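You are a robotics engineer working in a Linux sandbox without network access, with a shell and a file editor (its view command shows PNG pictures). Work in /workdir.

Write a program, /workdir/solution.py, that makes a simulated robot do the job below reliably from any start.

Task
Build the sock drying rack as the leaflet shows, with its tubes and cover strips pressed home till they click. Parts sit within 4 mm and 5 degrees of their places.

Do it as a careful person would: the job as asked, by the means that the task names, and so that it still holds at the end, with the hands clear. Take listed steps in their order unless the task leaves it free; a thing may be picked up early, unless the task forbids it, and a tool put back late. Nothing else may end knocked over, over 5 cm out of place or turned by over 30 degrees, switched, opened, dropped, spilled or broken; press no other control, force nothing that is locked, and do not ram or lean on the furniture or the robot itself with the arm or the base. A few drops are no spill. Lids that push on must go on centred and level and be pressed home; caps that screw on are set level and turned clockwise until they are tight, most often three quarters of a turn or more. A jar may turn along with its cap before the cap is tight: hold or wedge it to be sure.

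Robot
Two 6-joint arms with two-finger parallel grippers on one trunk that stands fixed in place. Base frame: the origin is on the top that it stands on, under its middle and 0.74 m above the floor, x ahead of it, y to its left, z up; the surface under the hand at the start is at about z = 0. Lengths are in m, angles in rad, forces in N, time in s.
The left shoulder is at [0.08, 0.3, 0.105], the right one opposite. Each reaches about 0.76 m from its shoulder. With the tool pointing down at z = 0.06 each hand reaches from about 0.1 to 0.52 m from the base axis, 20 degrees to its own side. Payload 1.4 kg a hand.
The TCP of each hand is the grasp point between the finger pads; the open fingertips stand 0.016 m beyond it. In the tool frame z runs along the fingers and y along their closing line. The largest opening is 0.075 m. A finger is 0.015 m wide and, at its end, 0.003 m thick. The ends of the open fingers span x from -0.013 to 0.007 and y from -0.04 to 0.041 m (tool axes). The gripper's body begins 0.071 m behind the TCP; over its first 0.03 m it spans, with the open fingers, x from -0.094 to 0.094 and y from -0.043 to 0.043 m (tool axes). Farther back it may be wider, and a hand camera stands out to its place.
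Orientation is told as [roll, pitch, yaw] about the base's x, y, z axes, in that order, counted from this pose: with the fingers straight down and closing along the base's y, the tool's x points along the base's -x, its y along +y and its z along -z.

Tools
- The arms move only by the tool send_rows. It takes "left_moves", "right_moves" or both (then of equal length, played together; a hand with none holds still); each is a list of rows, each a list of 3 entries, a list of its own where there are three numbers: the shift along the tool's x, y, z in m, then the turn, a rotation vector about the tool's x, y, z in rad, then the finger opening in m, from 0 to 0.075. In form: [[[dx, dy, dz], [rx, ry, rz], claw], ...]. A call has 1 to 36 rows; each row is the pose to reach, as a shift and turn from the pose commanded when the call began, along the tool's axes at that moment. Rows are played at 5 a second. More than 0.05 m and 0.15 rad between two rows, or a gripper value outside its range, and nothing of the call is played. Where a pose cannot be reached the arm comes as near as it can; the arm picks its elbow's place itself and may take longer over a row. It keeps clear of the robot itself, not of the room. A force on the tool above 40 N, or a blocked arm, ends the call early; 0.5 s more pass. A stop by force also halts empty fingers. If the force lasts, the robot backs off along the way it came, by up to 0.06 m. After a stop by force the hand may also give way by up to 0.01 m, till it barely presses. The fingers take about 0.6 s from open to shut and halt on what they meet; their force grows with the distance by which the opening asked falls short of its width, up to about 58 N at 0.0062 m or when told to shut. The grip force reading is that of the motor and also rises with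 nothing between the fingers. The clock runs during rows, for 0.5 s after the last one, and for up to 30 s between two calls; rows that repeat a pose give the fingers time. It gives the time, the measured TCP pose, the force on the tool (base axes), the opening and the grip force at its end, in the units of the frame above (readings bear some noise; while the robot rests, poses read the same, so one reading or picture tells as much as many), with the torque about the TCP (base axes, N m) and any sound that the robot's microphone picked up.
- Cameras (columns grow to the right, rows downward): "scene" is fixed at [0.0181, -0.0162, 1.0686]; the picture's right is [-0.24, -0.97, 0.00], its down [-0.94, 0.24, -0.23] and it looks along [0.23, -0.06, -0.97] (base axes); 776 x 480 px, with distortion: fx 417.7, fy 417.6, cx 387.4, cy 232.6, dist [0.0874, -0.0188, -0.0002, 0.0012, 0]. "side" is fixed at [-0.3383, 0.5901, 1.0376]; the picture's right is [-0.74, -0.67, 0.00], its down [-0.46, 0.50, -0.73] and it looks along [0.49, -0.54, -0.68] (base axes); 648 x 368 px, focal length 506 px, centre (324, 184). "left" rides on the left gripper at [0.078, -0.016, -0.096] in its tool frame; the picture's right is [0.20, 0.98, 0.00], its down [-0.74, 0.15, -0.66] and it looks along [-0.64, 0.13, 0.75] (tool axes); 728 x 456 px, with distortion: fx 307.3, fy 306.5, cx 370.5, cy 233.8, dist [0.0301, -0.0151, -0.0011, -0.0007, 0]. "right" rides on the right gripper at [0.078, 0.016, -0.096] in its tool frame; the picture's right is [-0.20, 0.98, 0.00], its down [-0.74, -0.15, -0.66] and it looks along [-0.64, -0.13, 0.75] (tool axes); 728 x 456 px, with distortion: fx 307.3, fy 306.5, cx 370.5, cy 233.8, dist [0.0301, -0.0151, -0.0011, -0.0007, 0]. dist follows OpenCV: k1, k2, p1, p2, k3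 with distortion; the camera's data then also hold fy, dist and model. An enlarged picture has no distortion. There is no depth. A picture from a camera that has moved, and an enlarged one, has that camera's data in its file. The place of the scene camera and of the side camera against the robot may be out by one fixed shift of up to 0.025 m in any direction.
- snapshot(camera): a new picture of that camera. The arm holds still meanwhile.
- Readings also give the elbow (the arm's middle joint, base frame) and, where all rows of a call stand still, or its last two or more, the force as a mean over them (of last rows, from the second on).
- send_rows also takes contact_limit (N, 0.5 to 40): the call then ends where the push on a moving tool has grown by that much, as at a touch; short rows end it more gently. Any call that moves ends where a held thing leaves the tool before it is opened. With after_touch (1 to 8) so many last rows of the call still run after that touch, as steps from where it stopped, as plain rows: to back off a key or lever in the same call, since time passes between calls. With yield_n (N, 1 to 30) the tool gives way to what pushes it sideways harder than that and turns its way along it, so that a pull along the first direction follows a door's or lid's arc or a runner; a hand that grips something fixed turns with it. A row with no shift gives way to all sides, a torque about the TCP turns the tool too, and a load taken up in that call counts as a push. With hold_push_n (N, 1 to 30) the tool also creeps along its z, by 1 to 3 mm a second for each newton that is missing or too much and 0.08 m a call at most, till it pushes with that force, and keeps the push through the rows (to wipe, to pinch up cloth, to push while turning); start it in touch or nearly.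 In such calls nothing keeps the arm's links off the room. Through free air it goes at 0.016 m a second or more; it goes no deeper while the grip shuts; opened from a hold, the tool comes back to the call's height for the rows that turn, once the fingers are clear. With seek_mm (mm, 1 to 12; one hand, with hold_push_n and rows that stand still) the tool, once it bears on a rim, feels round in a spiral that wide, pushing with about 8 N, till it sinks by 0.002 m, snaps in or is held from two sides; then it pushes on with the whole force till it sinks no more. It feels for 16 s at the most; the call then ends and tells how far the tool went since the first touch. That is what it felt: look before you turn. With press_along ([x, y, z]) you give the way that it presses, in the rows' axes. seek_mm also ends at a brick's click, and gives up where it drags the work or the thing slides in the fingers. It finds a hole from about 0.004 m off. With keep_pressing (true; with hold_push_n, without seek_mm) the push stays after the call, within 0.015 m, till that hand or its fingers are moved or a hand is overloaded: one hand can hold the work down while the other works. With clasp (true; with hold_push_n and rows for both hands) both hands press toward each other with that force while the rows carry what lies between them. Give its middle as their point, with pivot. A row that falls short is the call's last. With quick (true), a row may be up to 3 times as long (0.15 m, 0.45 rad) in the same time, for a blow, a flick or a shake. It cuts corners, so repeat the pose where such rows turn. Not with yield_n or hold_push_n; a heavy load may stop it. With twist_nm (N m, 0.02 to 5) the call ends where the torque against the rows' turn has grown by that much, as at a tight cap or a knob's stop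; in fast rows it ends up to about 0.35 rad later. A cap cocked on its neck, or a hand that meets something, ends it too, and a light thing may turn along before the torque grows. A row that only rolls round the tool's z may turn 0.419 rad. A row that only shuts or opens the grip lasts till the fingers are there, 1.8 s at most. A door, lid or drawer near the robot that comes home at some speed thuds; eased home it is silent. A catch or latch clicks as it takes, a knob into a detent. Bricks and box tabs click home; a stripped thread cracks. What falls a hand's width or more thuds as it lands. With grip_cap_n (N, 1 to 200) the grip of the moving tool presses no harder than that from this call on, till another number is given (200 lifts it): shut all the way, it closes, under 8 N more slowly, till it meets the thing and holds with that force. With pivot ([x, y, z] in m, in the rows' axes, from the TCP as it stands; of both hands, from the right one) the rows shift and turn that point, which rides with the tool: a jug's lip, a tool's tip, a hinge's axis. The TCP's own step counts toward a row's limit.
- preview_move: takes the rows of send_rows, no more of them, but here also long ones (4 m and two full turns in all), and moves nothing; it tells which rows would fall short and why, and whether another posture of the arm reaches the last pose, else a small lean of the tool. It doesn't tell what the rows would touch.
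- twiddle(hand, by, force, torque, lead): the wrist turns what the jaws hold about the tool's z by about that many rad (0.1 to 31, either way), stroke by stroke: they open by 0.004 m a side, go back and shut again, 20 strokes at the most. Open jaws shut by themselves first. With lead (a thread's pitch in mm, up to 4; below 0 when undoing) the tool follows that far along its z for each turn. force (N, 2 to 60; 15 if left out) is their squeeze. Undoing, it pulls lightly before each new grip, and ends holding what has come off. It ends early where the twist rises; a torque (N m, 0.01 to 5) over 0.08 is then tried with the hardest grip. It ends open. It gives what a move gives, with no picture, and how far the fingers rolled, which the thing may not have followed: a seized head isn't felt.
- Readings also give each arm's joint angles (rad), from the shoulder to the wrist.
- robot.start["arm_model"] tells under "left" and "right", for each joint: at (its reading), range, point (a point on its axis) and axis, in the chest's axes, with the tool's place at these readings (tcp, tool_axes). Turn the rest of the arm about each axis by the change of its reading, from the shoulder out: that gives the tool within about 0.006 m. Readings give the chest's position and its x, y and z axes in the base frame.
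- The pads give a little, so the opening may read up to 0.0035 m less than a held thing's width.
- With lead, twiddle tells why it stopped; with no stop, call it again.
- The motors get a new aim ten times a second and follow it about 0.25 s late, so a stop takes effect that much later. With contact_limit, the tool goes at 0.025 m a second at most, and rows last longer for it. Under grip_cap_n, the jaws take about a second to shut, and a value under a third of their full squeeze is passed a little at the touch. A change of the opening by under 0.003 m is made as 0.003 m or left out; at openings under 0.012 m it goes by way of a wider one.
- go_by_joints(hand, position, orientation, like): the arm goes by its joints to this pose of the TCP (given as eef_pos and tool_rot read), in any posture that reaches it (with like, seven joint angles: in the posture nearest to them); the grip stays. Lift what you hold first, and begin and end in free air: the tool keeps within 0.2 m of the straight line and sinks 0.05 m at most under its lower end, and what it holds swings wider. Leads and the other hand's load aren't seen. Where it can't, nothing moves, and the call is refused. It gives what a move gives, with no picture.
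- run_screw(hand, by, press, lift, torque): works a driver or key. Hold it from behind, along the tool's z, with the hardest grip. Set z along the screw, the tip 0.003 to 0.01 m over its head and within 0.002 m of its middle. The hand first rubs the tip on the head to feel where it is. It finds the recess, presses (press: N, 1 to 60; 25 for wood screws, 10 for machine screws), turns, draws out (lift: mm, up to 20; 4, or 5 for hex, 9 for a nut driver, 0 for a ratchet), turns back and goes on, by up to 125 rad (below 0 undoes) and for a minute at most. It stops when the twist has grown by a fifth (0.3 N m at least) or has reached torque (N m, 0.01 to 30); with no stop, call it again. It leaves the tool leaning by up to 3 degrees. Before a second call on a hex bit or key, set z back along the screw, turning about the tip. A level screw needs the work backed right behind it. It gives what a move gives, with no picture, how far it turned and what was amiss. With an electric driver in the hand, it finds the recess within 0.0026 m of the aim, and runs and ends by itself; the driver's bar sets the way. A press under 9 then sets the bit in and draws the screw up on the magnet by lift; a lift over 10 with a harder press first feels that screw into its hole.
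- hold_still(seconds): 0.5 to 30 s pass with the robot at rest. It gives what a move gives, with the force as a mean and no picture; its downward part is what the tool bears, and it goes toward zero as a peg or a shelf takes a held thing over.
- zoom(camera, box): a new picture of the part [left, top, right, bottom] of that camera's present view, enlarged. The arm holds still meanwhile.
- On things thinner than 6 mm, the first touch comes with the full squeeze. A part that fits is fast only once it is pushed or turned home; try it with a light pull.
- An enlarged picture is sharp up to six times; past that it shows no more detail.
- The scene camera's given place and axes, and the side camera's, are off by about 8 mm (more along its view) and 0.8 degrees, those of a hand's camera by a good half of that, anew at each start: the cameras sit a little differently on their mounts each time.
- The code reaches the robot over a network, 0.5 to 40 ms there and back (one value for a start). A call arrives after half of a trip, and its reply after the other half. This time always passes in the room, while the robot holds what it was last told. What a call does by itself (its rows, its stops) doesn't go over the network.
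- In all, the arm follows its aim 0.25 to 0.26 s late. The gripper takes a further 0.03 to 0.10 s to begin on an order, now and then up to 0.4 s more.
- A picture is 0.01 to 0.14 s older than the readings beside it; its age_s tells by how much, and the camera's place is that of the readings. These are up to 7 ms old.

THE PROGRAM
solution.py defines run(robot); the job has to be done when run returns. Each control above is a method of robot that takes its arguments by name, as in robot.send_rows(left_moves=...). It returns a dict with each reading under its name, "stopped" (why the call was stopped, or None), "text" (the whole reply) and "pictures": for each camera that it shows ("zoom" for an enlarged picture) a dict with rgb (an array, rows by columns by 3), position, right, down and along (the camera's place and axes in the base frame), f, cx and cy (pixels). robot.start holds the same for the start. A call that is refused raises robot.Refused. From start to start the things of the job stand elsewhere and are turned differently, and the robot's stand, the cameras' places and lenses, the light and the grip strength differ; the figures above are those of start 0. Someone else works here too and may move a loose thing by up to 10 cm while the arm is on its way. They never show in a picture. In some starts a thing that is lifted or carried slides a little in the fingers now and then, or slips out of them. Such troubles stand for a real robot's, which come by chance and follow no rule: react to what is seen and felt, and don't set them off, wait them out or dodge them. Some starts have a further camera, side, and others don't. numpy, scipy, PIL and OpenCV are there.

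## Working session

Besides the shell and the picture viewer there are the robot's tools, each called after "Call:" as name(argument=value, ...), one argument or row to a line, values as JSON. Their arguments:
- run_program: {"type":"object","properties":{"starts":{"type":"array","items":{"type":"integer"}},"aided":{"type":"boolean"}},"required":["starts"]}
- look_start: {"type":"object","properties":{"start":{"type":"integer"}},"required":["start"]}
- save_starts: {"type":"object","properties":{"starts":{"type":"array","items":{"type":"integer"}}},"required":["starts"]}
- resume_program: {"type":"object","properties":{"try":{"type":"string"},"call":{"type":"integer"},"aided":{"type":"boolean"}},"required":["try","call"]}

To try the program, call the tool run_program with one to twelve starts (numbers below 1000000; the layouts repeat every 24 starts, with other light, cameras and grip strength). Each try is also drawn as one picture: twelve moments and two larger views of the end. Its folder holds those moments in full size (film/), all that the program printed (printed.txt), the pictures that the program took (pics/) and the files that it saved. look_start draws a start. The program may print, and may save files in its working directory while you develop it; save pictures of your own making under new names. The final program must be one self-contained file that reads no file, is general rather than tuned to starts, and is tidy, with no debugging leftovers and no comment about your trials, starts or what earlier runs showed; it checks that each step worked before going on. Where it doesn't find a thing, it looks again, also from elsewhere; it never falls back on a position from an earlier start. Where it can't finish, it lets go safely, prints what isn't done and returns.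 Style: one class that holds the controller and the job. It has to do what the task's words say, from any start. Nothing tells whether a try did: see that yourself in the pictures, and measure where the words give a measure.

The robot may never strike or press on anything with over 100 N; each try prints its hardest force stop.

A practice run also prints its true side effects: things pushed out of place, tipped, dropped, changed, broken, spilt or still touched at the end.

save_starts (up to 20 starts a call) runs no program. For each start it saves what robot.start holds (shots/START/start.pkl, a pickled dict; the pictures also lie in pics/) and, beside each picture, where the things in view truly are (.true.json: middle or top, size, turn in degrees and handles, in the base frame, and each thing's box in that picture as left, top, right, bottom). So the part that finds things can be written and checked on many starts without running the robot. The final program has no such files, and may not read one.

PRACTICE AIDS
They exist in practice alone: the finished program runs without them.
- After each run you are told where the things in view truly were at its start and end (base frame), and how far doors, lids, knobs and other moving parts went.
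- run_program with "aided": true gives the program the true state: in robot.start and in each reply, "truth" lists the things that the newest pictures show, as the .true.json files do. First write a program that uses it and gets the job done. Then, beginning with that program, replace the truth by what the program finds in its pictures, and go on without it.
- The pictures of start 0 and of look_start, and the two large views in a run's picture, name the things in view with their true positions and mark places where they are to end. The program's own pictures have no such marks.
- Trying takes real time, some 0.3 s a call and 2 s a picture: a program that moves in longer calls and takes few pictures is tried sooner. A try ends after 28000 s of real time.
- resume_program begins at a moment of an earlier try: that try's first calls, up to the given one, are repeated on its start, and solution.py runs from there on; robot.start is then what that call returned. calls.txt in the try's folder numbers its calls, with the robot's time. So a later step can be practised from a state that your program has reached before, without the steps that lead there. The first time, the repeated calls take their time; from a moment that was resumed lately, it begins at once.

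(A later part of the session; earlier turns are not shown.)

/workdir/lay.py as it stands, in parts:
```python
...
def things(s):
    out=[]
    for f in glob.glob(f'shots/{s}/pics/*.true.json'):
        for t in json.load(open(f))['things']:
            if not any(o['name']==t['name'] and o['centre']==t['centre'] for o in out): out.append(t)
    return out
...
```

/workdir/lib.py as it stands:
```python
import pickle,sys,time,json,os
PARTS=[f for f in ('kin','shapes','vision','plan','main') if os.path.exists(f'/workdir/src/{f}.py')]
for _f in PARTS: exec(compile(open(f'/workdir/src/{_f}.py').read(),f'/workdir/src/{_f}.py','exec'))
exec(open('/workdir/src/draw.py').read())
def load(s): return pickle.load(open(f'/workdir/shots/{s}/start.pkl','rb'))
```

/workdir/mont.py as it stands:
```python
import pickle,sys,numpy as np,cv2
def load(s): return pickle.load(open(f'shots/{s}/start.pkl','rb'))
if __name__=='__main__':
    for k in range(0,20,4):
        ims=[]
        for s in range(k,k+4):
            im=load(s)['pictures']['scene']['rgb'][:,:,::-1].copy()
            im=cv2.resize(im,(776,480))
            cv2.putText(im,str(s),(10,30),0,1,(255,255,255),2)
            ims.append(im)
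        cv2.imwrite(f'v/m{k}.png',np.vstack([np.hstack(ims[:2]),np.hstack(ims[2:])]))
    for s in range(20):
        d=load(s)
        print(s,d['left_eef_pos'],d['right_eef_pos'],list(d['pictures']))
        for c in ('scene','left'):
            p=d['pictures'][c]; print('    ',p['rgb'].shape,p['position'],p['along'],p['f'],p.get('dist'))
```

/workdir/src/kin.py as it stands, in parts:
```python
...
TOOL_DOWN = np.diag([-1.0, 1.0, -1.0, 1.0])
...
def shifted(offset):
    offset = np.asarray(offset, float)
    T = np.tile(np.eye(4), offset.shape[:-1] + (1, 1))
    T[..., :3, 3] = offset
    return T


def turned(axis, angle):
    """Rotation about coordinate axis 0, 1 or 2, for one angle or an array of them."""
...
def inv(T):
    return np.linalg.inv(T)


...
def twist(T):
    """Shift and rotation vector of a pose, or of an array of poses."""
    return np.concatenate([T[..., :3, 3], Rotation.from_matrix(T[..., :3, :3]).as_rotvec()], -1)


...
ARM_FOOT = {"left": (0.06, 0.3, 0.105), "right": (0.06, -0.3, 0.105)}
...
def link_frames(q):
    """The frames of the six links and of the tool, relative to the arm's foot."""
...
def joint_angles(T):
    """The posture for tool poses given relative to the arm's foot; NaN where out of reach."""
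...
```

View /workdir/start0/pics/000_side.png

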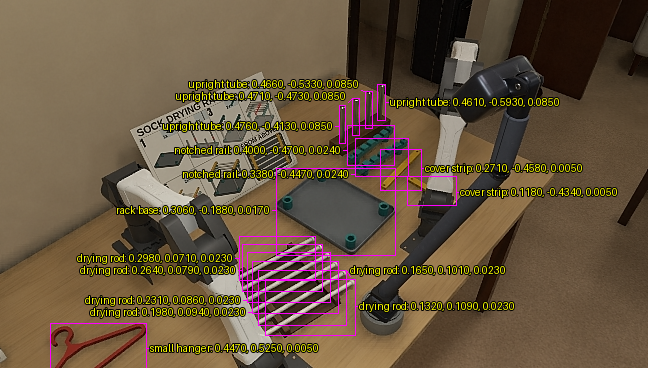

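View /workdir/v/lay.png

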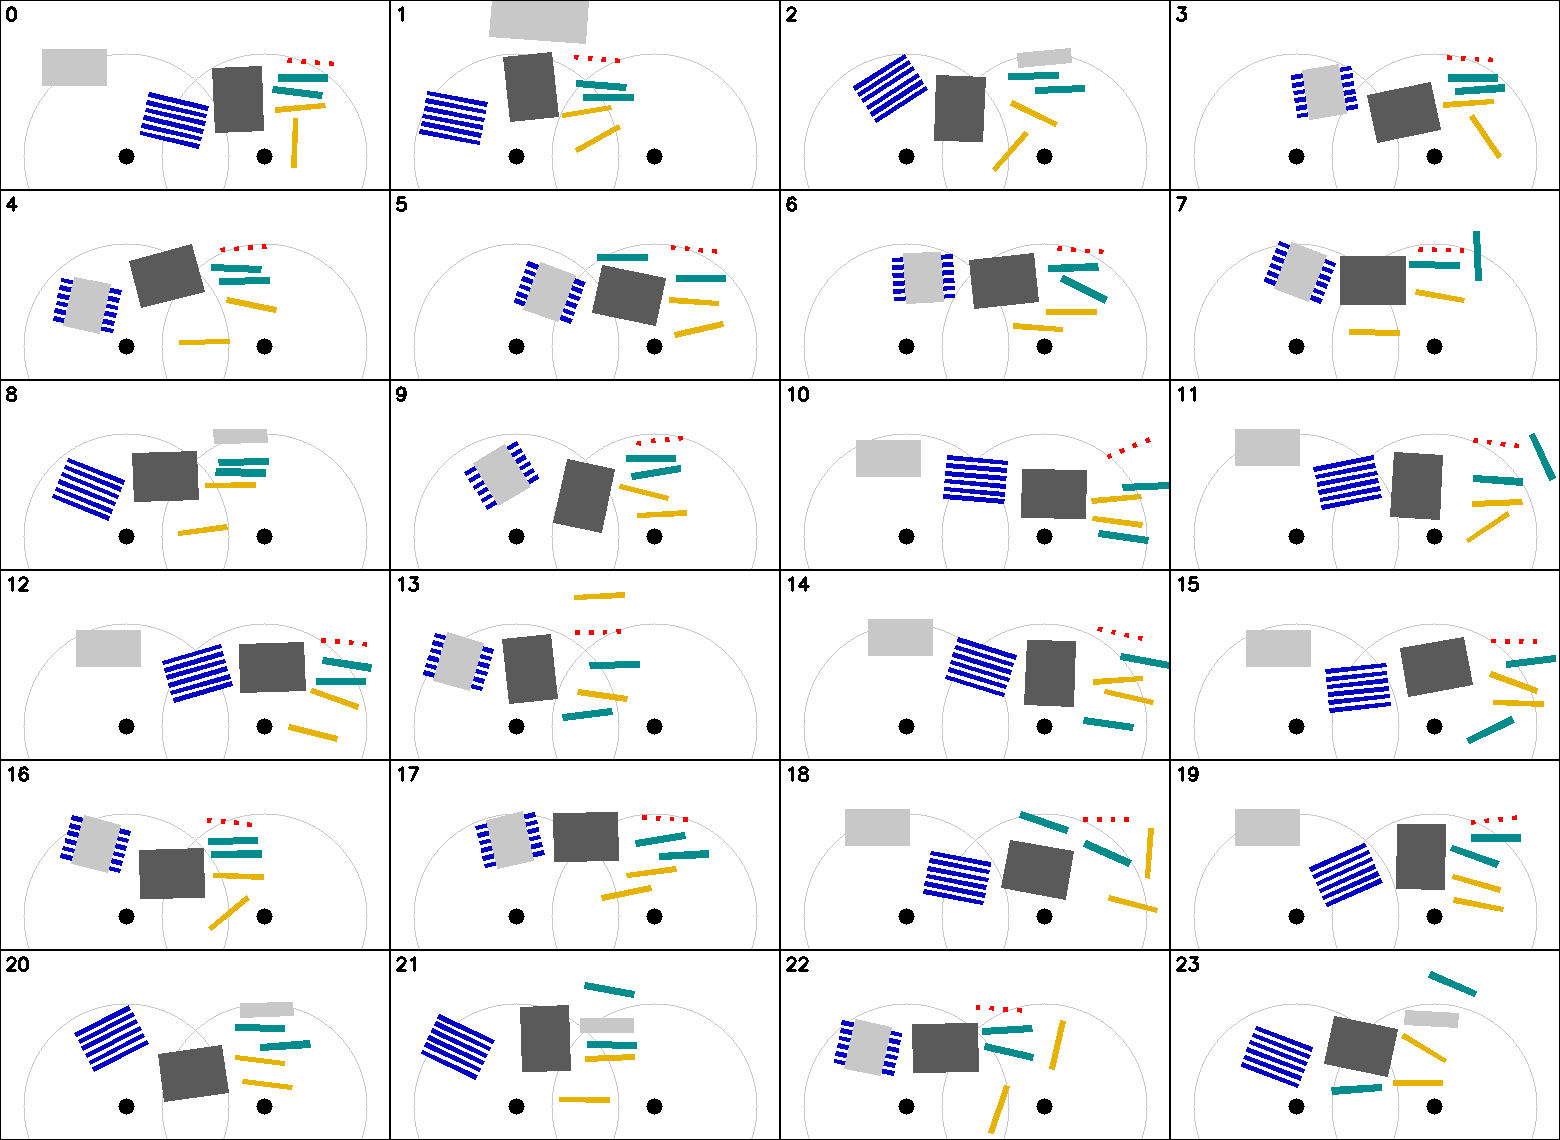

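```bash
cd /workdir && cat solution.py; ls old runs v; cat lay.py; ls start0/pics
```

```text
import numpy as np
import cv2
from scipy.spatial.transform import Rotation

UP = np.array([0.0, 0.0, 1.0])
TOOL_DOWN = np.diag([-1.0, 1.0, -1.0])


def unit(v):
    v = np.asarray(v, float)
    return v / np.maximum(np.linalg.norm(v, axis=-1, keepdims=True), 1e-12)


def rot(vector):
    return cv2.Rodrigues(np.asarray(vector, float))[0]


def rotvec(matrix):
    return Rotation.from_matrix(matrix).as_rotvec()


def pose(matrix=None, place=(0, 0, 0)):
    T = np.eye(4)
    if matrix is not None:
        T[:3, :3] = matrix
    T[:3, 3] = place
    return T


def inv(T):
    return pose(T[:3, :3].T, -T[:3, :3].T @ T[:3, 3])


def apply(T, points):
    return np.asarray(points, float) @ T[:3, :3].T + T[:3, 3]


ARM_FOOT = {"left": np.array([0.06, 0.3, 0.105]), "right": np.array([0.06, -0.3, 0.105])}
Q_LOW = np.array([-2.58, -1.5359, 0.0349, -1.5359, -1.5359, -2.0595])
Q_HIGH = np.array([2.58, 2.0595, 3.0543, 1.5359, 1.5359, 2.0595])
TCP_OFFSET = np.array([0.0440, 0.0, 0.1661])


def fk(hand, q):
    T = pose(rot([0, 0, q[0]]), ARM_FOOT[hand])
    T = T @ pose(rot([0, q[1], 0]), [0.02, 0, 0])
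    T = T @ pose(rot([0, q[2], 0]), [0, 0, 0.264])
    T = T @ pose(rot([0, q[3], 0]), [-0.06, 0, 0.245])
    T = T @ pose(rot([q[4], 0, 0]), [0, 0, 0.0741])
    T = T @ pose(rot([0, 0, q[5]]))
    return T @ pose(None, TCP_OFFSET)


def ik(hand, T):
    R = T[:3, :3]
    w = T[:3, 3] - R @ TCP_OFFSET - ARM_FOOT[hand]
    yaw = np.arctan2(w[1], w[0])
    L = rot([0, 0, -yaw]) @ R
    side = -np.arcsin(np.clip(L[1, 2], -1, 1))
    pitch = np.arctan2(L[0, 2], L[2, 2]) % (2 * np.pi)
    roll = np.arctan2(L[1, 0], L[1, 1])
    r = np.hypot(w[0], w[1]) - 0.02 - 0.0741 * np.sin(pitch)
    h = w[2] - 0.0741 * np.cos(pitch)
    a, b = 0.264, np.hypot(0.245, 0.06)
    c = (r * r + h * h - a * a - b * b) / (2 * a * b)
    if abs(c) > 1:
        return None
    bend = np.arccos(c)
    lift = np.arctan2(r, h) - np.arctan2(b * np.sin(bend), a + b * c)
    elbow = bend + np.arctan2(0.06, 0.245)
    return np.array([yaw, lift, elbow, pitch - lift - elbow, side, roll])


def read_pose(reply, hand):
    turn = Rotation.from_euler("xyz", reply[hand + "_tool_rot"]).as_matrix()
    return pose(turn @ TOOL_DOWN, reply[hand + "_eef_pos"])


def tool_angles(T):
    return Rotation.from_matrix(T[:3, :3] @ TOOL_DOWN).as_euler("xyz")


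def jacobian(hand, q):
    T = fk(hand, q)
    J = np.zeros((6, 6))
    for i in range(6):
        U = fk(hand, q + 1e-5 * np.eye(6)[i])
        J[:, i] = np.r_[U[:3, 3] - T[:3, 3], rotvec(U[:3, :3] @ T[:3, :3].T)] / 1e-5
    return J


def camera_pose(picture):
    axes = np.array([picture["right"], picture["down"], picture["along"]]).T
    return pose(rot(rotvec(axes)), picture["position"])

import os, pickle, time
np.set_printoptions(precision=4,suppress=True,linewidth=160)
def campose(p): return pose(np.array([p['right'],p['down'],p['along']]).T,p['position'])
GP=np.array([[0,.04,.02],[0,-.04,.02],[-.1,.05,-.05],[-.1,-.05,-.05],[.1,0,-.1],[.085,0,-.085],[-.044,0,-.2]])
def run(robot):
    rng=np.random.default_rng(0)
    tr=robot.start['truth']; log=[]
    pickle.dump(robot.start,open('start.pkl','wb'))
    b=[t for t in tr if t['name']=='rack base'][0]
    park={'left':[1.2,-0.3,1.2,1.3,0,0],'right':[-1.2,-0.3,1.2,1.3,0,0]}
    def go(h,T): return robot.go_by_joints(hand=h, position=T[:3,3].tolist(), orientation=tool_angles(T).tolist())
    for h in park:
        robot.send_rows(**{h+'_moves':[[[0,0,-.03*i],[0,-.1*i,0],.075] for i in range(1,6)]})
        go(h,fk(h,park[h]))
    log.append(('scene',None,robot.snapshot(camera='scene')))
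    sc=robot.start['pictures']['scene']
    for t in tr:
        if t['name'] in ('drying rod','upright tube') : continue
        d=np.array(t['centre'])-sc['position']; u=sc['cx']+sc['f']*(d@sc['right'])/(d@sc['along']); v=sc['cy']+sc['f']*(d@sc['down'])/(d@sc['along'])
        w=sc['f']/(d@sc['along'])*(.13 if t['size'][0]<.1 else .19)
        try: log.append(('scene',t['name'],robot.zoom(camera='scene',box=[max(0,u-w),max(0,v-w*.8),min(776,u+w),min(480,v+w*.8)])))
        except robot.Refused as e: print(e)
    for h in ('left','right'):
        X=inv(read_pose(robot.start,h))@campose(robot.start['pictures'][h])
        targets=[(b['centre'],.25,.42,.13)]*22
        for t in tr:
            if h=='right' and t['name'] in('notched rail','cover strip'): targets+=[(t['centre'],.16,.25,.1)]*2
        if h=='left': targets+=[([t for t in tr if t['name']=='drying rod'][2]['centre'],.2,.25,.1)]*3
        for c,d0,d1,zmin in targets:
            for k in range(20000):
                el=rng.uniform(.5,1.5); az=rng.uniform(-np.pi,np.pi)
                al=np.array([np.cos(az)*np.cos(el),np.sin(az)*np.cos(el),-np.sin(el)])
                ri=unit(np.cross(al,rng.normal(size=3)))
                C=pose(np.array([ri,np.cross(al,ri),al]).T@rot([-.3,0,0]),np.array(c)-al*rng.uniform(d0,d1))
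                T=C@inv(X); q=ik(h,T)
                if q is None or (q<Q_LOW+.08).any() or (q>Q_HIGH-.08).any() or q[2]<.5 or q[1]<-.6: continue
                P=apply(T,GP)
                if P[:,2].min()<zmin or P[:,0].max()>.5 or P[:,0].min()<.14: continue
                if h=='right' and ((P[:,0]>.38)&(P[:,2]<.26)).any(): continue
                try: r=go(h,T)
                except robot.Refused as e: print(e); continue
                r=robot.hold_still(seconds=.8); s=robot.snapshot(camera=h); s['move']=r
                log.append((h,q,s))
                break
        T=pose(rot([0,-.5,0])@TOOL_DOWN,[.35,.2 if h=='left' else -.15,.22]); r=go(h,T)
        cmd=[T]; F=np.array([.008,.018,.02,.02,.02,.013]); q0=ik(h,T)
        def play(qs):
            rows=[]
            for q in qs:
                D=inv(cmd[0])@fk(h,q); rows.append([D[:3,3].tolist(),rotvec(D[:3,:3]).tolist(),.075])
            r=robot.send_rows(**{h+'_moves':rows}); cmd[0]=fk(h,qs[-1]); return r
        def rep(n,r,q):
            M=read_pose(r,h); print(n,r['time'],(M[:3,3]-fk(h,q)[:3,3])*1000,((ik(h,M)-q)*1000).round(1),r['stopped']); return ik(h,M)
        for rep_,n,a0,a1 in ((1,12,2.5,.8),(1,24,2.5,.8),(2,8,1.7,.7),(2,14,1.7,.7),(3,10,1.5,.7)):
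            for t in range(2):
                q=q0+rng.normal(size=6)*.02
                r=play([q]+[q+F*a*(-1)**i*np.array([1,1,-1,1,1,1]) for i,a in enumerate(np.linspace(a0,a1,n)) for _ in range(rep_)]+[q]); m=rep(f'dither{rep_} {n}',r,q)
        for t in range(4):
            q=q0+rng.normal(size=6)*.01
            for it in range(4):
                e=q-m; c=q+np.sign(e)*F*(abs(e)>.0012)*(.8+.12*it)
                m=rep('fb',play([c]*4+[q]),q)
        go(h,fk(h,park[h]))
    print(s['text'])
    pickle.dump(log, open('log.pkl','wb'))
old:
lib.py
reach.py
src
t1.py
t10.py
t2.py
t3.py
t4.py
t5.py
t6.py
t7.py
t8.py
t9.py
tile.py

runs:
003_start5
004_start17
005_start17
006_start17
007_start17
007_start7

v:
a.png
b.png
lay.png
m0.png
m12.png
m16.png
m4.png
m8.png
import json,glob,numpy as np,cv2,pickle
def things(s):
    out=[]
    for f in glob.glob(f'shots/{s}/pics/*.true.json'):
        for t in json.load(open(f))['things']:
            if not any(o['name']==t['name'] and o['centre']==t['centre'] for o in out): out.append(t)
    return out
if __name__=='__main__':
    ims=[]
    for s in range(24):
        try: T=things(s); d=pickle.load(open(f'shots/{s}/start.pkl','rb'))
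        except Exception as e: print(e); continue
        S=230
        im=np.full((190,390,3),255,np.uint8)
        P=lambda x,y:(int(195-y*S),int(170-x*S))
        for y in (.3,-.3):
            cv2.circle(im,P(.06,y),8,(0,0,0),-1); cv2.circle(im,P(.06,y),int(.45*S),(200,200,200),1)
        for t in T:
            c=t['centre'];a=np.radians(t['yaw']);sz=t['size']
            u=np.array([np.cos(a),np.sin(a)]);v=np.array([-u[1],u[0]])
            pts=[P(*(np.array(c[:2])+i*u*sz[0]/2+j*v*sz[1]/2)) for i,j in((1,1),(1,-1),(-1,-1),(-1,1))]
            col={'rack base':(90,90,90),'notched rail':(140,140,0),'cover strip':(0,180,230),'drying rod':(200,0,0),'upright tube':(0,0,255)}.get(t['name'],(200,200,200))
            cv2.fillPoly(im,[np.array(pts)],col)
        cv2.putText(im,str(s),(5,20),0,.6,(0,0,0),2); cv2.rectangle(im,(0,0),(389,189),(0,0,0))
        ims.append(im)
        b=[t for t in T if t['name']=='rack base'][0]
        from collections import Counter
        print(s,b['centre'],b['yaw'],b['size'],dict(Counter(t['name'] for t in T)), 'side' in d['pictures'])
    while len(ims)<24: ims.append(ims[-1]*0)
    cv2.imwrite('v/lay.png',np.vstack([np.hstack(ims[i:i+4]) for i in range(0,24,4)]))
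000_left.json
000_left.png
000_right.json
000_right.png
000_scene.json
000_scene.png
000_side.json
000_side.png
```

```bash
cd /workdir && head -60 runs/007_start7/printed.txt | cut -c1-170; python3 -c "
import pickle
L=pickle.load(open('runs/007_start7/log.pkl','rb'))
c,q,s=L[-1]
print({k:v for k,v in s['pictures'][c].items() if k!='rgb'})
print({k:v for k,v in s['move'].items() if k not in('pictures','truth')})
"
```

```text
dither1 12 78.6 [ 0.6016 -0.0206 -1.0191] [ 0.5  4.6 -1.   0.5 -0.7 -1.1] None
dither1 12 82.0 [ 0.6337  0.3559 -1.8477] [ 2.2  1.4  5.9 -5.5  1.8  5.2] None
dither1 24 87.7 [-0.9575  0.6213 -3.4855] [ 2.6  2.5  9.  -0.1  3.8  1.4] None
dither1 24 93.5 [-2.0461  0.297  -2.982 ] [-0.9  2.6  5.7  6.   1.9  3. ] None
dither2 8 97.6 [-0.0615  0.0663 -2.1405] [-0.   2.9  4.6 -1.6 -0.2  0.5] None
dither2 8 101.8 [-0.6603 -0.1043 -2.1703] [-1.2  2.2  4.5  1.2 -0.2 -0.9] None
dither2 14 108.3 [ 0.0775  0.1245 -1.5438] [-0.2  3.2  2.1 -0.1 -1.4 -1. ] None
dither2 14 114.9 [-1.3456 -0.2082 -2.7642] [-1.6 -1.2 10.  -1.1  0.9  0.1] None
dither3 10 121.8 [-0.5425 -0.2378 -3.7112] [-1.1 -0.6 14.  -6.6  0.7  0.9] None
dither3 10 128.8 [-0.9666 -0.2763 -1.4449] [-0.7 -1.3  6.1 -1.3  2.8  1.4] None
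fb 130.4 [-0.328   0.8842 -3.2745] [ 2.9 -2.4 14.5 -7.5  0.2 -4.9] None
fb 131.9 [-0.228   0.9842 -3.1745] [ 2.7 -0.9 12.4 -6.1  0.7  2.6] None
fb 133.5 [-0.228   0.9842 -2.9745] [ 2.7 -0.6 11.3 -5.3  0.7  2.6] None
fb 135.0 [-1.128   0.1842 -1.8745] [-0.9 -1.3  7.3 -0.5  0.5  2.1] None
fb 136.6 [-0.0675  0.0497 -5.0354] [ 1.   7.3  9.6 -2.1  3.6  7.1] None
fb 138.1 [ 0.7325  1.1497 -3.9354] [ 2.5  6.8  6.8 -2.  -2.6  3. ] None
fb 139.8 [-0.3675  0.1497 -2.3354] [ 2.3 -0.3  8.4 -3.6  4.8  1.6] None
fb 141.3 [0.2325 0.7497 0.2646] [ 0.6  2.2 -3.6  3.5 -3.4  0.7] None
fb 142.8 [ 0.2134  0.9445 -0.516 ] [ 4.4 -5.9  8.8 -8.1  2.  -0.5] None
fb 144.4 [-0.1866  1.4445 -2.516 ] [ 1.7  3.   5.7  0.6 -4.9 -1.8] None
fb 146.1 [-0.6866 -0.0555 -2.516 ] [ 1.6  0.9  7.6 -1.9  5.1  1.3] None
fb 147.6 [-0.3866  1.4445 -1.916 ] [-0.9  0.4  6.6 -0.4 -9.4 -2. ] None
fb 149.2 [-1.2525  1.5223 -4.8963] [ 4.7  6.5  8.9  4.7  2.4 -2.1] None
fb 150.7 [-0.6525  0.2223 -2.9963] [-4.4  2.5  8.  -0.7 -8.4 -2.3] None
fb 152.2 [-1.7525 -0.1777 -0.6963] [-1.9 -4.9  6.6  0.2  1.9  1.3] None
fb 153.8 [-0.2525  0.7223 -0.8963] [-0.4 -0.1  3.2  0.1 -4.7 -2.1] None
dither1 12 241.4 [-0.5338 -1.1674 -1.1729] [-0.4  2.3  0.5  5.4  4.   1.9] None
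dither1 12 244.7 [-0.4027 -0.1519 -3.1219] [ 0.2  4.3  6.3 -0.8 -0.8 -2.7] None
dither1 24 250.5 [ 0.5904 -0.2854 -1.3286] [-0.3  2.7  2.2 -2.1  2.  -3.1] None
dither1 24 256.2 [ 0.4947  0.9341 -2.6818] [ 3.3  6.7  2.7 -2.1  3.7  2.3] None
dither2 8 260.4 [-0.5342 -0.1711 -2.5862] [1.1 3.5 4.8 1.5 1.6 0.4] None
dither2 8 264.6 [-0.3084 -0.6143 -3.0252] [-0.7  1.3  9.4 -3.3 -0.1 -3.8] None
dither2 14 271.2 [-0.4074  0.1275 -1.8871] [ 0.3  1.9  4.4 -0.5 -1.   0.7] None
dither2 14 277.8 [-0.1337 -0.298  -2.0981] [-0.3  2.4  4.5 -0.4  0.7  0.9] None
dither3 10 284.7 [ 0.3911 -0.3992 -1.1687] [-0.5  4.4 -1.2  2.3  2.2 -0.6] None
dither3 10 291.7 [-0.1431  0.0282 -2.1373] [ 0.7  4.6  2.   1.4  0.7 -0.3] None
fb 293.2 [-0.8543 -1.1938 -3.7802] [-1.4 -4.8 19.1 -8.8  1.7  3.3] None
fb 294.8 [-0.6543 -0.9938 -2.1802] [-1.4 -1.9  9.7 -2.6  0.9  1.5] None
fb 296.3 [ 0.0457 -1.0938 -2.3802] [-2.7  2.2  5.8 -1.2 -0.5 -4.6] None
fb 297.9 [1.5457 1.5062 2.5198] [ 1.3  1.9 -9.7 -1.5 -0.   2.9] None
fb 299.4 [ 0.4358  0.2437 -1.4933] [-1.3  1.2  4.6 -5.1 -3.9 -6.6] None
fb 300.9 [-1.0642 -0.7563  0.0067] [-0.1 -0.8 -0.4  5.5  0.5  0.5] None
fb 302.5 [ 0.6358 -0.8563  0.2067] [-3.5 -1.2  1.  -2.1 -0.8 -1.5] None
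fb 304.1 [ 0.5358 -0.9563  0.0067] [-4.2 -0.3  0.4 -0.7 -2.1 -1.7] None
fb 305.6 [-1.0473 -0.1497 -1.8258] [ 0.6 -2.8  9.4 -2.9 -1.1  0.3] None
fb 307.1 [-0.9473  0.2503 -1.8258] [ 2.6 -0.6  7.  -1.3  1.5  2.4] None
fb 308.7 [-1.2473  0.1503  0.7742] [ 2.5 -0.8 -3.1  6.1  0.6  1.6] None
fb 310.2 [-0.9473  0.6503  0.7742] [ 3.5 -1.  -2.3  3.4  1.1  2. ] None
fb 311.8 [ 0.2223 -0.3752 -0.1319] [-1.7  2.4 -2.6  2.7 -0.8 -0.2] None
fb 313.3 [ 0.1223  0.0248 -0.2319] [-0.6  2.5 -2.3  2.1 -1.1 -1. ] None
fb 314.9 [-0.1777  0.1248 -0.8319] [ 0.2  0.9  1.8 -0.3 -0.8 -0.2] None
fb 316.4 [-0.3777  0.6248 -0.7319] [ 2.1  1.5  0.8  0.6 -0.   1.5] None
taken
{'position': array([ 0.1988, -0.3195,  0.2339]), 'right': array([0.6862, 0.7013, 0.1932]), 'down': array([ 0.5375, -0.6679,  0.5149]), 'along': array([ 0.4902, -0.2495, -0.8352]), 'f': 307.3, 'cx': 370.5, 'cy': 233.8, 'fy': 306.5, 'dist': array([ 0.0301, -0.0151, -0.0011, -0.0007,  0.    ]), 'model': 'radial', 'age_s': 0.053}
{'stopped': None, 'text': 'time: 236.6\nleft_eef_pos: [0.1564, 0.5507, 0.3804]\nleft_tool_rot: [0.0, -0.949, 1.213]\nleft_ft_force: [0.2, -1.1, -0.4]\nleft_mean force: [0.48, -0.1, -0.66]\nleft_ft_torque: [0.05, 0.0, 0.06]\nleft_finger_gap: 0.0751\nleft_grasp_force: 0.3\nleft_joint angles: [-1.199, -0.295, 0.0, 1.201, 1.286, 1.581, 0.009]\nleft_elbow: [0.0388, 0.247, 0.3581]\nright_eef_pos: [0.2599, -0.349, 0.1279]\nright_tool_rot: [0.225, 0.118, -0.541]\nright_ft_force: [-3.5, 2.5, -1.9]\nright_mean force: [-2.8, 2.15, -2.43]\nright_ft_torque: [-0.09, -0.04, 0.04]\nright_finger_gap: 0.0751\nright_grasp_force: 0.1\nright_joint angles: [-0.449, -0.017, 0.0, 1.874, 1.381, 1.335, 0.094]\nright_elbow: [0.074, -0.307, 0.369]\nchest position: [-0.0002, 0.0001, 0.1049]\nchest axes: [[1.0, 0.0, 0.0], [0.0, 1.0, 0.0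], [0.0, 0.0, 1.0]]', 'time': 236.6, 'left_eef_pos': [0.1564, 0.5507, 0.3804], 'left_tool_rot': [0.0, -0.949, 1.213], 'left_ft_force': [0.2, -1.1, -0.4], 'left_mean force': [0.48, -0.1, -0.66], 'left_ft_torque': [0.05, 0.0, 0.06], 'left_finger_gap': 0.0751, 'left_grasp_force': 0.3, 'left_joint angles': [-1.199, -0.295, 0.0, 1.201, 1.286, 1.581, 0.009], 'left_elbow': [0.0388, 0.247, 0.3581], 'right_eef_pos': [0.2599, -0.349, 0.1279], 'right_tool_rot': [0.225, 0.118, -0.541], 'right_ft_force': [-3.5, 2.5, -1.9], 'right_mean force': [-2.8, 2.15, -2.43], 'right_ft_torque': [-0.09, -0.04, 0.04], 'right_finger_gap': 0.0751, 'right_grasp_force': 0.1, 'right_joint angles': [-0.449, -0.017, 0.0, 1.874, 1.381, 1.335, 0.094], 'right_elbow': [0.074, -0.307, 0.369], 'chest position': [-0.0002, 0.0001, 0.1049], 'chest axes': [[1.0, 0.0, 0.0], [0.0, 1.0, 0.0], [0.0, 0.0, 1.0]]}
```

```bash
cd /workdir && python3 -c "
from lay import things
import numpy as np
for s in (0,1,2,3,8,20):
    for t in things(s):
        if t['name'] not in ('drying rod','upright tube','notched rail','cover strip'): print(s,t)
" | cut -c1-260; cat old/t10.py | head -60
```

```text
0 {'name': 'rack base', 'centre': [0.306, -0.188, 0.017], 'size': [0.28, 0.21, 0.034], 'yaw': -178.0, 'tilt': 0, 'foot_top_z': [0.0, 0.034], 'box': [276, 168, 395, 255]}
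0 {'name': 'small hanger', 'centre': [0.447, 0.525, 0.005], 'size': [0.278, 0.155, 0.01], 'yaw': -90.0, 'tilt': 0, 'foot_top_z': [0.0, 0.01], 'box': [50, 323, 146, 368]}
1 {'name': 'rack base', 'centre': [0.359, 0.235, 0.017], 'size': [0.28, 0.21, 0.034], 'yaw': -174.0, 'tilt': 0, 'foot_top_z': [0.0, 0.034], 'box': [166, 136, 314, 271]}
1 {'name': 'leaflet', 'centre': [0.66, 0.201, 0.133], 'size': [0.42, 0.193, 0.265], 'yaw': -94.0, 'tilt': 0, 'foot_top_z': [0.0, 0.265], 'box': [0, 149, 199, 368]}
2 {'name': 'rack base', 'centre': [0.266, 0.066, 0.017], 'size': [0.28, 0.21, 0.034], 'yaw': -2.0, 'tilt': 0, 'foot_top_z': [0.0, 0.034], 'box': [269, 131, 379, 219]}
2 {'name': 'tube holder', 'centre': [0.487, -0.302, 0.016], 'size': [0.23, 0.06, 0.032], 'yaw': -85.0, 'tilt': 0, 'foot_top_z': [0.0, 0.032], 'box': [168, 103, 229, 160]}
3 {'name': 'rack base', 'centre': [0.25, -0.168, 0.017], 'size': [0.28, 0.21, 0.034], 'yaw': -78.0, 'tilt': 0, 'foot_top_z': [0.0, 0.034], 'box': [315, 152, 386, 225]}
3 {'name': 'rod rest', 'centre': [0.34, 0.177, 0.013], 'size': [0.16, 0.215, 0.025], 'yaw': -81.0, 'tilt': 0, 'foot_top_z': [0.0, 0.025], 'box': [209, 242, 320, 319]}
8 {'name': 'rack base', 'centre': [0.32, 0.128, 0.017], 'size': [0.28, 0.21, 0.034], 'yaw': -88.0, 'tilt': 0, 'foot_top_z': [0.0, 0.034], 'box': [304, 136, 380, 203]}
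8 {'name': 'tube holder', 'centre': [0.494, -0.198, 0.016], 'size': [0.23, 0.06, 0.032], 'yaw': -89.0, 'tilt': 0, 'foot_top_z': [0.0, 0.032], 'box': [327, 84, 374, 124]}
20 {'name': 'rack base', 'centre': [0.202, 0.007, 0.017], 'size': [0.28, 0.21, 0.034], 'yaw': 98.0, 'tilt': 0, 'foot_top_z': [0.0, 0.034], 'box': [203, 167, 331, 266]}
20 {'name': 'tube holder', 'centre': [0.479, -0.312, 0.016], 'size': [0.23, 0.06, 0.032], 'yaw': -88.0, 'tilt': 0, 'foot_top_z': [0.0, 0.032], 'box': [412, 194, 522, 268]}
from lib import *
from mont import load
_k=Edges.keep
def keep(self,w):
    if not hasattr(self,'idx'): self.idx=np.arange(len(self.points))
    self.idx=self.idx[w]; _k(self,w)
Edges.keep=keep
P=np.array([[-.040,.003,-.034],[-.016,.001,.002],[-.005,0,.016],[.005,0,.016],[.006,.003,.015],[.007,.008,-.01],[.008,.025,-.048]])
def mk(P,s):
    sh=Shape();Q=P*[1,s,1]
    sh.hull(np.vstack([Q[1:6],[[.007,s*.001,-.01],[-.024,s*.002,-.01],[-.024,s*.007,-.01]]]),DARK)
    sh.hull(np.vstack([Q[[0,5,6]],[[.007,s*.001,-.01],Q[0]*.33+Q[1]*.67,[.009,s*.004,-.06],[-.055,s*.004,-.056],[-.055,s*.02,-.056],[.008,s*.025,-.06]]]),DARK)
    for i,n in enumerate((14,8,4,2,12,14)):
        sh.edge(Q[i]+(np.arange(n)[:,None]+.5)/n*(Q[i+1]-Q[i]),unit(Q[i+1]-Q[i]),DARK)
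    return sh
items=[]
for s in range(24):
    d=load(s)
    for h in('left','right'):
        p=d['pictures'][h];X=inv(read_pose(d,h))@camera_pose(p);c=Thing('c',None,X.copy(),None,spread(3,.4))
        items.append((s,h,X,c,View(p,c,[125,93,62]),[Thing('f',None,pose(None,[0,k*.0375,0])) for k in(-1,1)]))
for it in range(14):
    S={k:mk(P,k) for k in(-1,1)};D={k:[mk(P+1e-7*np.eye(P.size)[i].reshape(-1,3),k).points-S[k].points for i in range(P.size)] for k in(-1,1)}
    H=np.eye(P.size)/.001**2;g=np.zeros(P.size);ims=[];errs=[];sup=[]
    for s,h,X,c,v,fs in items:
        for f,k in zip(fs,(-1,1)): f.shape=S[k];f.k=k
        c.local=X.copy();F=Fit([v],fs,[c],fs);errs.append(twist(inv(X)@c.local));sup.append(F.support())
        A=np.zeros((6+P.size,)*2);b=np.zeros(len(A));A[:6,:6]=np.diag(c.play**-2);b[:6]=-errs[-1]/c.play**2
        for e in F.edges:
            e.locate();e.search(e.noise*12);Jo=e.derivatives([e.thing])[:,:3]
            J=np.c_[e.derivatives([c]),np.array([np.sum(Jo*d[e.idx],1)/1e-7 for d in D[e.thing.k]]).T];w=.2*e.found/e.noise**2/(1+(e.miss/e.noise/4)**2)**2
            A+=(J.T*w)@J;b+=J.T@(w*e.miss)
        K=A[6:,:6]@np.linalg.inv(A[:6,:6]);H+=A[6:,6:]-K@A[:6,6:];g+=b[6:]-K@b[:6]
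        if it==13 and s in(7,17,3): ims.append(draw(F,v)); print(s,h,errs[-1]*1000,np.sqrt(np.diag(F.covariance(c)))*1000)
    P=P+np.linalg.solve(H,g).reshape(-1,3)
print(np.mean(errs,0)*1000,np.std(errs,0)*1000,np.mean(sup,0),np.min(sup,0));print((P*1000).round(1));tile(ims,2,sc=.8)
```

```bash
cd /workdir && mkdir -p exp && cat > exp/e1.py <<'EOF'

import pickle
def run(robot):
    h='left'; foot=shifted(ARM_FOOT[h]); log=[]
    fk=lambda q: foot@link_frames(q)[6]
    ik=lambda T: joint_angles(inv(foot)@T)
    T=shifted([.35,.3,.2])@turned(1,-.4)@TOOL_DOWN
    robot.go_by_joints(hand=h,position=T[:3,3].tolist(),orientation=Rotation.from_matrix((T@TOOL_DOWN)[:3,:3]).as_euler('xyz').tolist())
    cmd=[T]
    def play(tag,qs,gap=0,**kw):
        rows=[]
        for q in qs:
            D=twist(inv(cmd[0])@fk(q)); rows.append([D[:3].tolist(),D[3:].tolist(),gap])
        r=robot.send_rows(left_moves=rows,**kw); cmd[0]=fk(qs[-1]); r.pop('truth',None)
        log.append((tag,np.array(qs[-1]),r)); return r
    q0=ik(T)
    play('z',[q0]*5)
    sg=np.array([1,1,-1,1,1,1])
    for k in list(range(0,12))+list(range(12,-12,-1))+list(range(-12,13)):
        play('ramp',[q0+sg*.003*k]*2)
    rng=np.random.default_rng(0)
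    for k in range(40):
        play('rand',[q0+rng.uniform(-.035,.035,6)]*3)
    play('z',[q0]*2)
    for P,yaw in (([.33,.33,0.04],0),([.2,.42,0.04],1.2)):
        T1=shifted(P)@turned(2,yaw)@TOOL_DOWN; q1=ik(T1); qa=ik(cmd[0])
        play('go',list(np.linspace(qa,q1,16)))
        for d in list(range(0,20))+list(range(20,-1,-3)):
            r=play('press',[ik(shifted([0,0,-.003*d])@T1)]*3)
            if r['stopped']: print(r['text']); break
    pickle.dump(log,open('log.pkl','wb'))
EOF
cat src/kin.py exp/e1.py > solution.py
```

```text
(no output)
```

Call:
run_program(
  starts=[12],
  aided=true,
)

```text
start 12: the program ran to its end; ended at 167 s after 154 calls; force stops 1, the hardest at 41 N; side effects: caddy hanger white is still touched; picture: runs/008_start12/film.png
truly, at the start (base frame, m): rack base middle [0.316, -0.335, 0.017], turned -88.0 degrees; notched rail middle [0.256, -0.635, 0.024], turned 180.0 degrees; notched rail middle [0.33, -0.661, 0.024], turned -9.0 degrees; drying rod middle [0.209, -0.033, 0.023], turned -74.0 degrees; drying rod middle [0.241, -0.024, 0.023], turned -74.0 degrees; drying rod middle [0.274, -0.014, 0.023], turned -74.0 degrees; drying rod middle [0.307, -0.005, 0.023], turned -74.0 degrees; drying rod middle [0.339, 0.005, 0.023], turned -74.0 degrees; drying rod middle [0.372, 0.014, 0.023], turned -74.0 degrees; upright tube middle [0.433, -0.559, 0.085], turned -95.0 degrees; upright tube middle [0.428, -0.619, 0.085], turned -95.0 degrees; upright tube middle [0.423, -0.679, 0.085], turned -95.0 degrees; upright tube middle [0.417, -0.738, 0.085], turned -95.0 degrees; cover strip middle [0.179, -0.608, 0.005], turned 161.0 degrees; cover strip middle [0.031, -0.512, 0.005], turned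 -14.0 degrees; small hanger middle [0.397, 0.375, 0.005], turned -90.0 degrees
truly, at the end (base frame, m): rack base middle [0.316, -0.335, 0.017], turned -88.0 degrees; notched rail middle [0.256, -0.635, 0.024], turned 180.0 degrees; notched rail middle [0.33, -0.661, 0.024], turned -9.0 degrees; drying rod middle [0.209, -0.033, 0.023], turned -74.0 degrees; drying rod middle [0.241, -0.024, 0.023], turned -74.0 degrees; drying rod middle [0.274, -0.014, 0.023], turned -74.0 degrees; drying rod middle [0.307, -0.005, 0.023], turned -74.0 degrees; drying rod middle [0.339, 0.005, 0.023], turned -74.0 degrees; drying rod middle [0.372, 0.014, 0.023], turned -74.0 degrees; upright tube middle [0.433, -0.559, 0.085], turned -95.0 degrees; upright tube middle [0.428, -0.619, 0.085], turned -95.0 degrees; upright tube middle [0.423, -0.679, 0.085], turned -95.0 degrees; upright tube middle [0.417, -0.738, 0.085], turned -95.0 degrees; cover strip middle [0.179, -0.608, 0.005], turned 161.0 degrees; cover strip middle [0.031, -0.512, 0.005], turned -14.0 degrees; small hanger middle [0.213, 0.375, 0.005], turned -90.0 degrees
time: 167.0
left_eef_pos: [0.2028, 0.421, 0.0255]
left_tool_rot: [-0.012, -0.005, 1.19]
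left_ft_force: [-0.6, -0.4, 1.6]
left_mean force: [-2.24, 1.55, 41.05]
left_ft_torque: [-0.06, 0.0, -0.01]
left_finger_gap: 0.0
left_grasp_force: 0.2
left_joint angles: [-0.801, -0.099, 0.0, 2.327, 0.906, 1.562, 0.389]
left_elbow: [0.0563, 0.2961, 0.3681]
right_eef_pos: [0.3993, -0.2928, 0.1219]
right_tool_rot: [0.019, 0.01, -0.01]
right_ft_force: [-0.3, 0.5, 0.6]
right_mean force: [0.59, -0.3, 0.24]
right_ft_torque: [0.0, -0.02, -0.03]
right_finger_gap: 0.075
right_grasp_force: 0.1
right_joint angles: [0.009, 0.447, 0.0, 1.29, 1.414, 1.552, 0.019]
right_elbow: [0.194, -0.2989, 0.343]
left joints allow a turn about the tool's z of: [2.618, -1.745]
chest position: [-0.0001, 0.0002, 0.1049]
chest axes: [[1.0, 0.0, 0.0], [0.0, 1.0, 0.0], [0.0, 0.0, 1.0]]
stops so far: 1, the hardest at 41 N
stopped in row 3 (left hand): the force on the tool passed its limit at 41 N (the readings are from after the stop); the commanded pose is now the measured one
```

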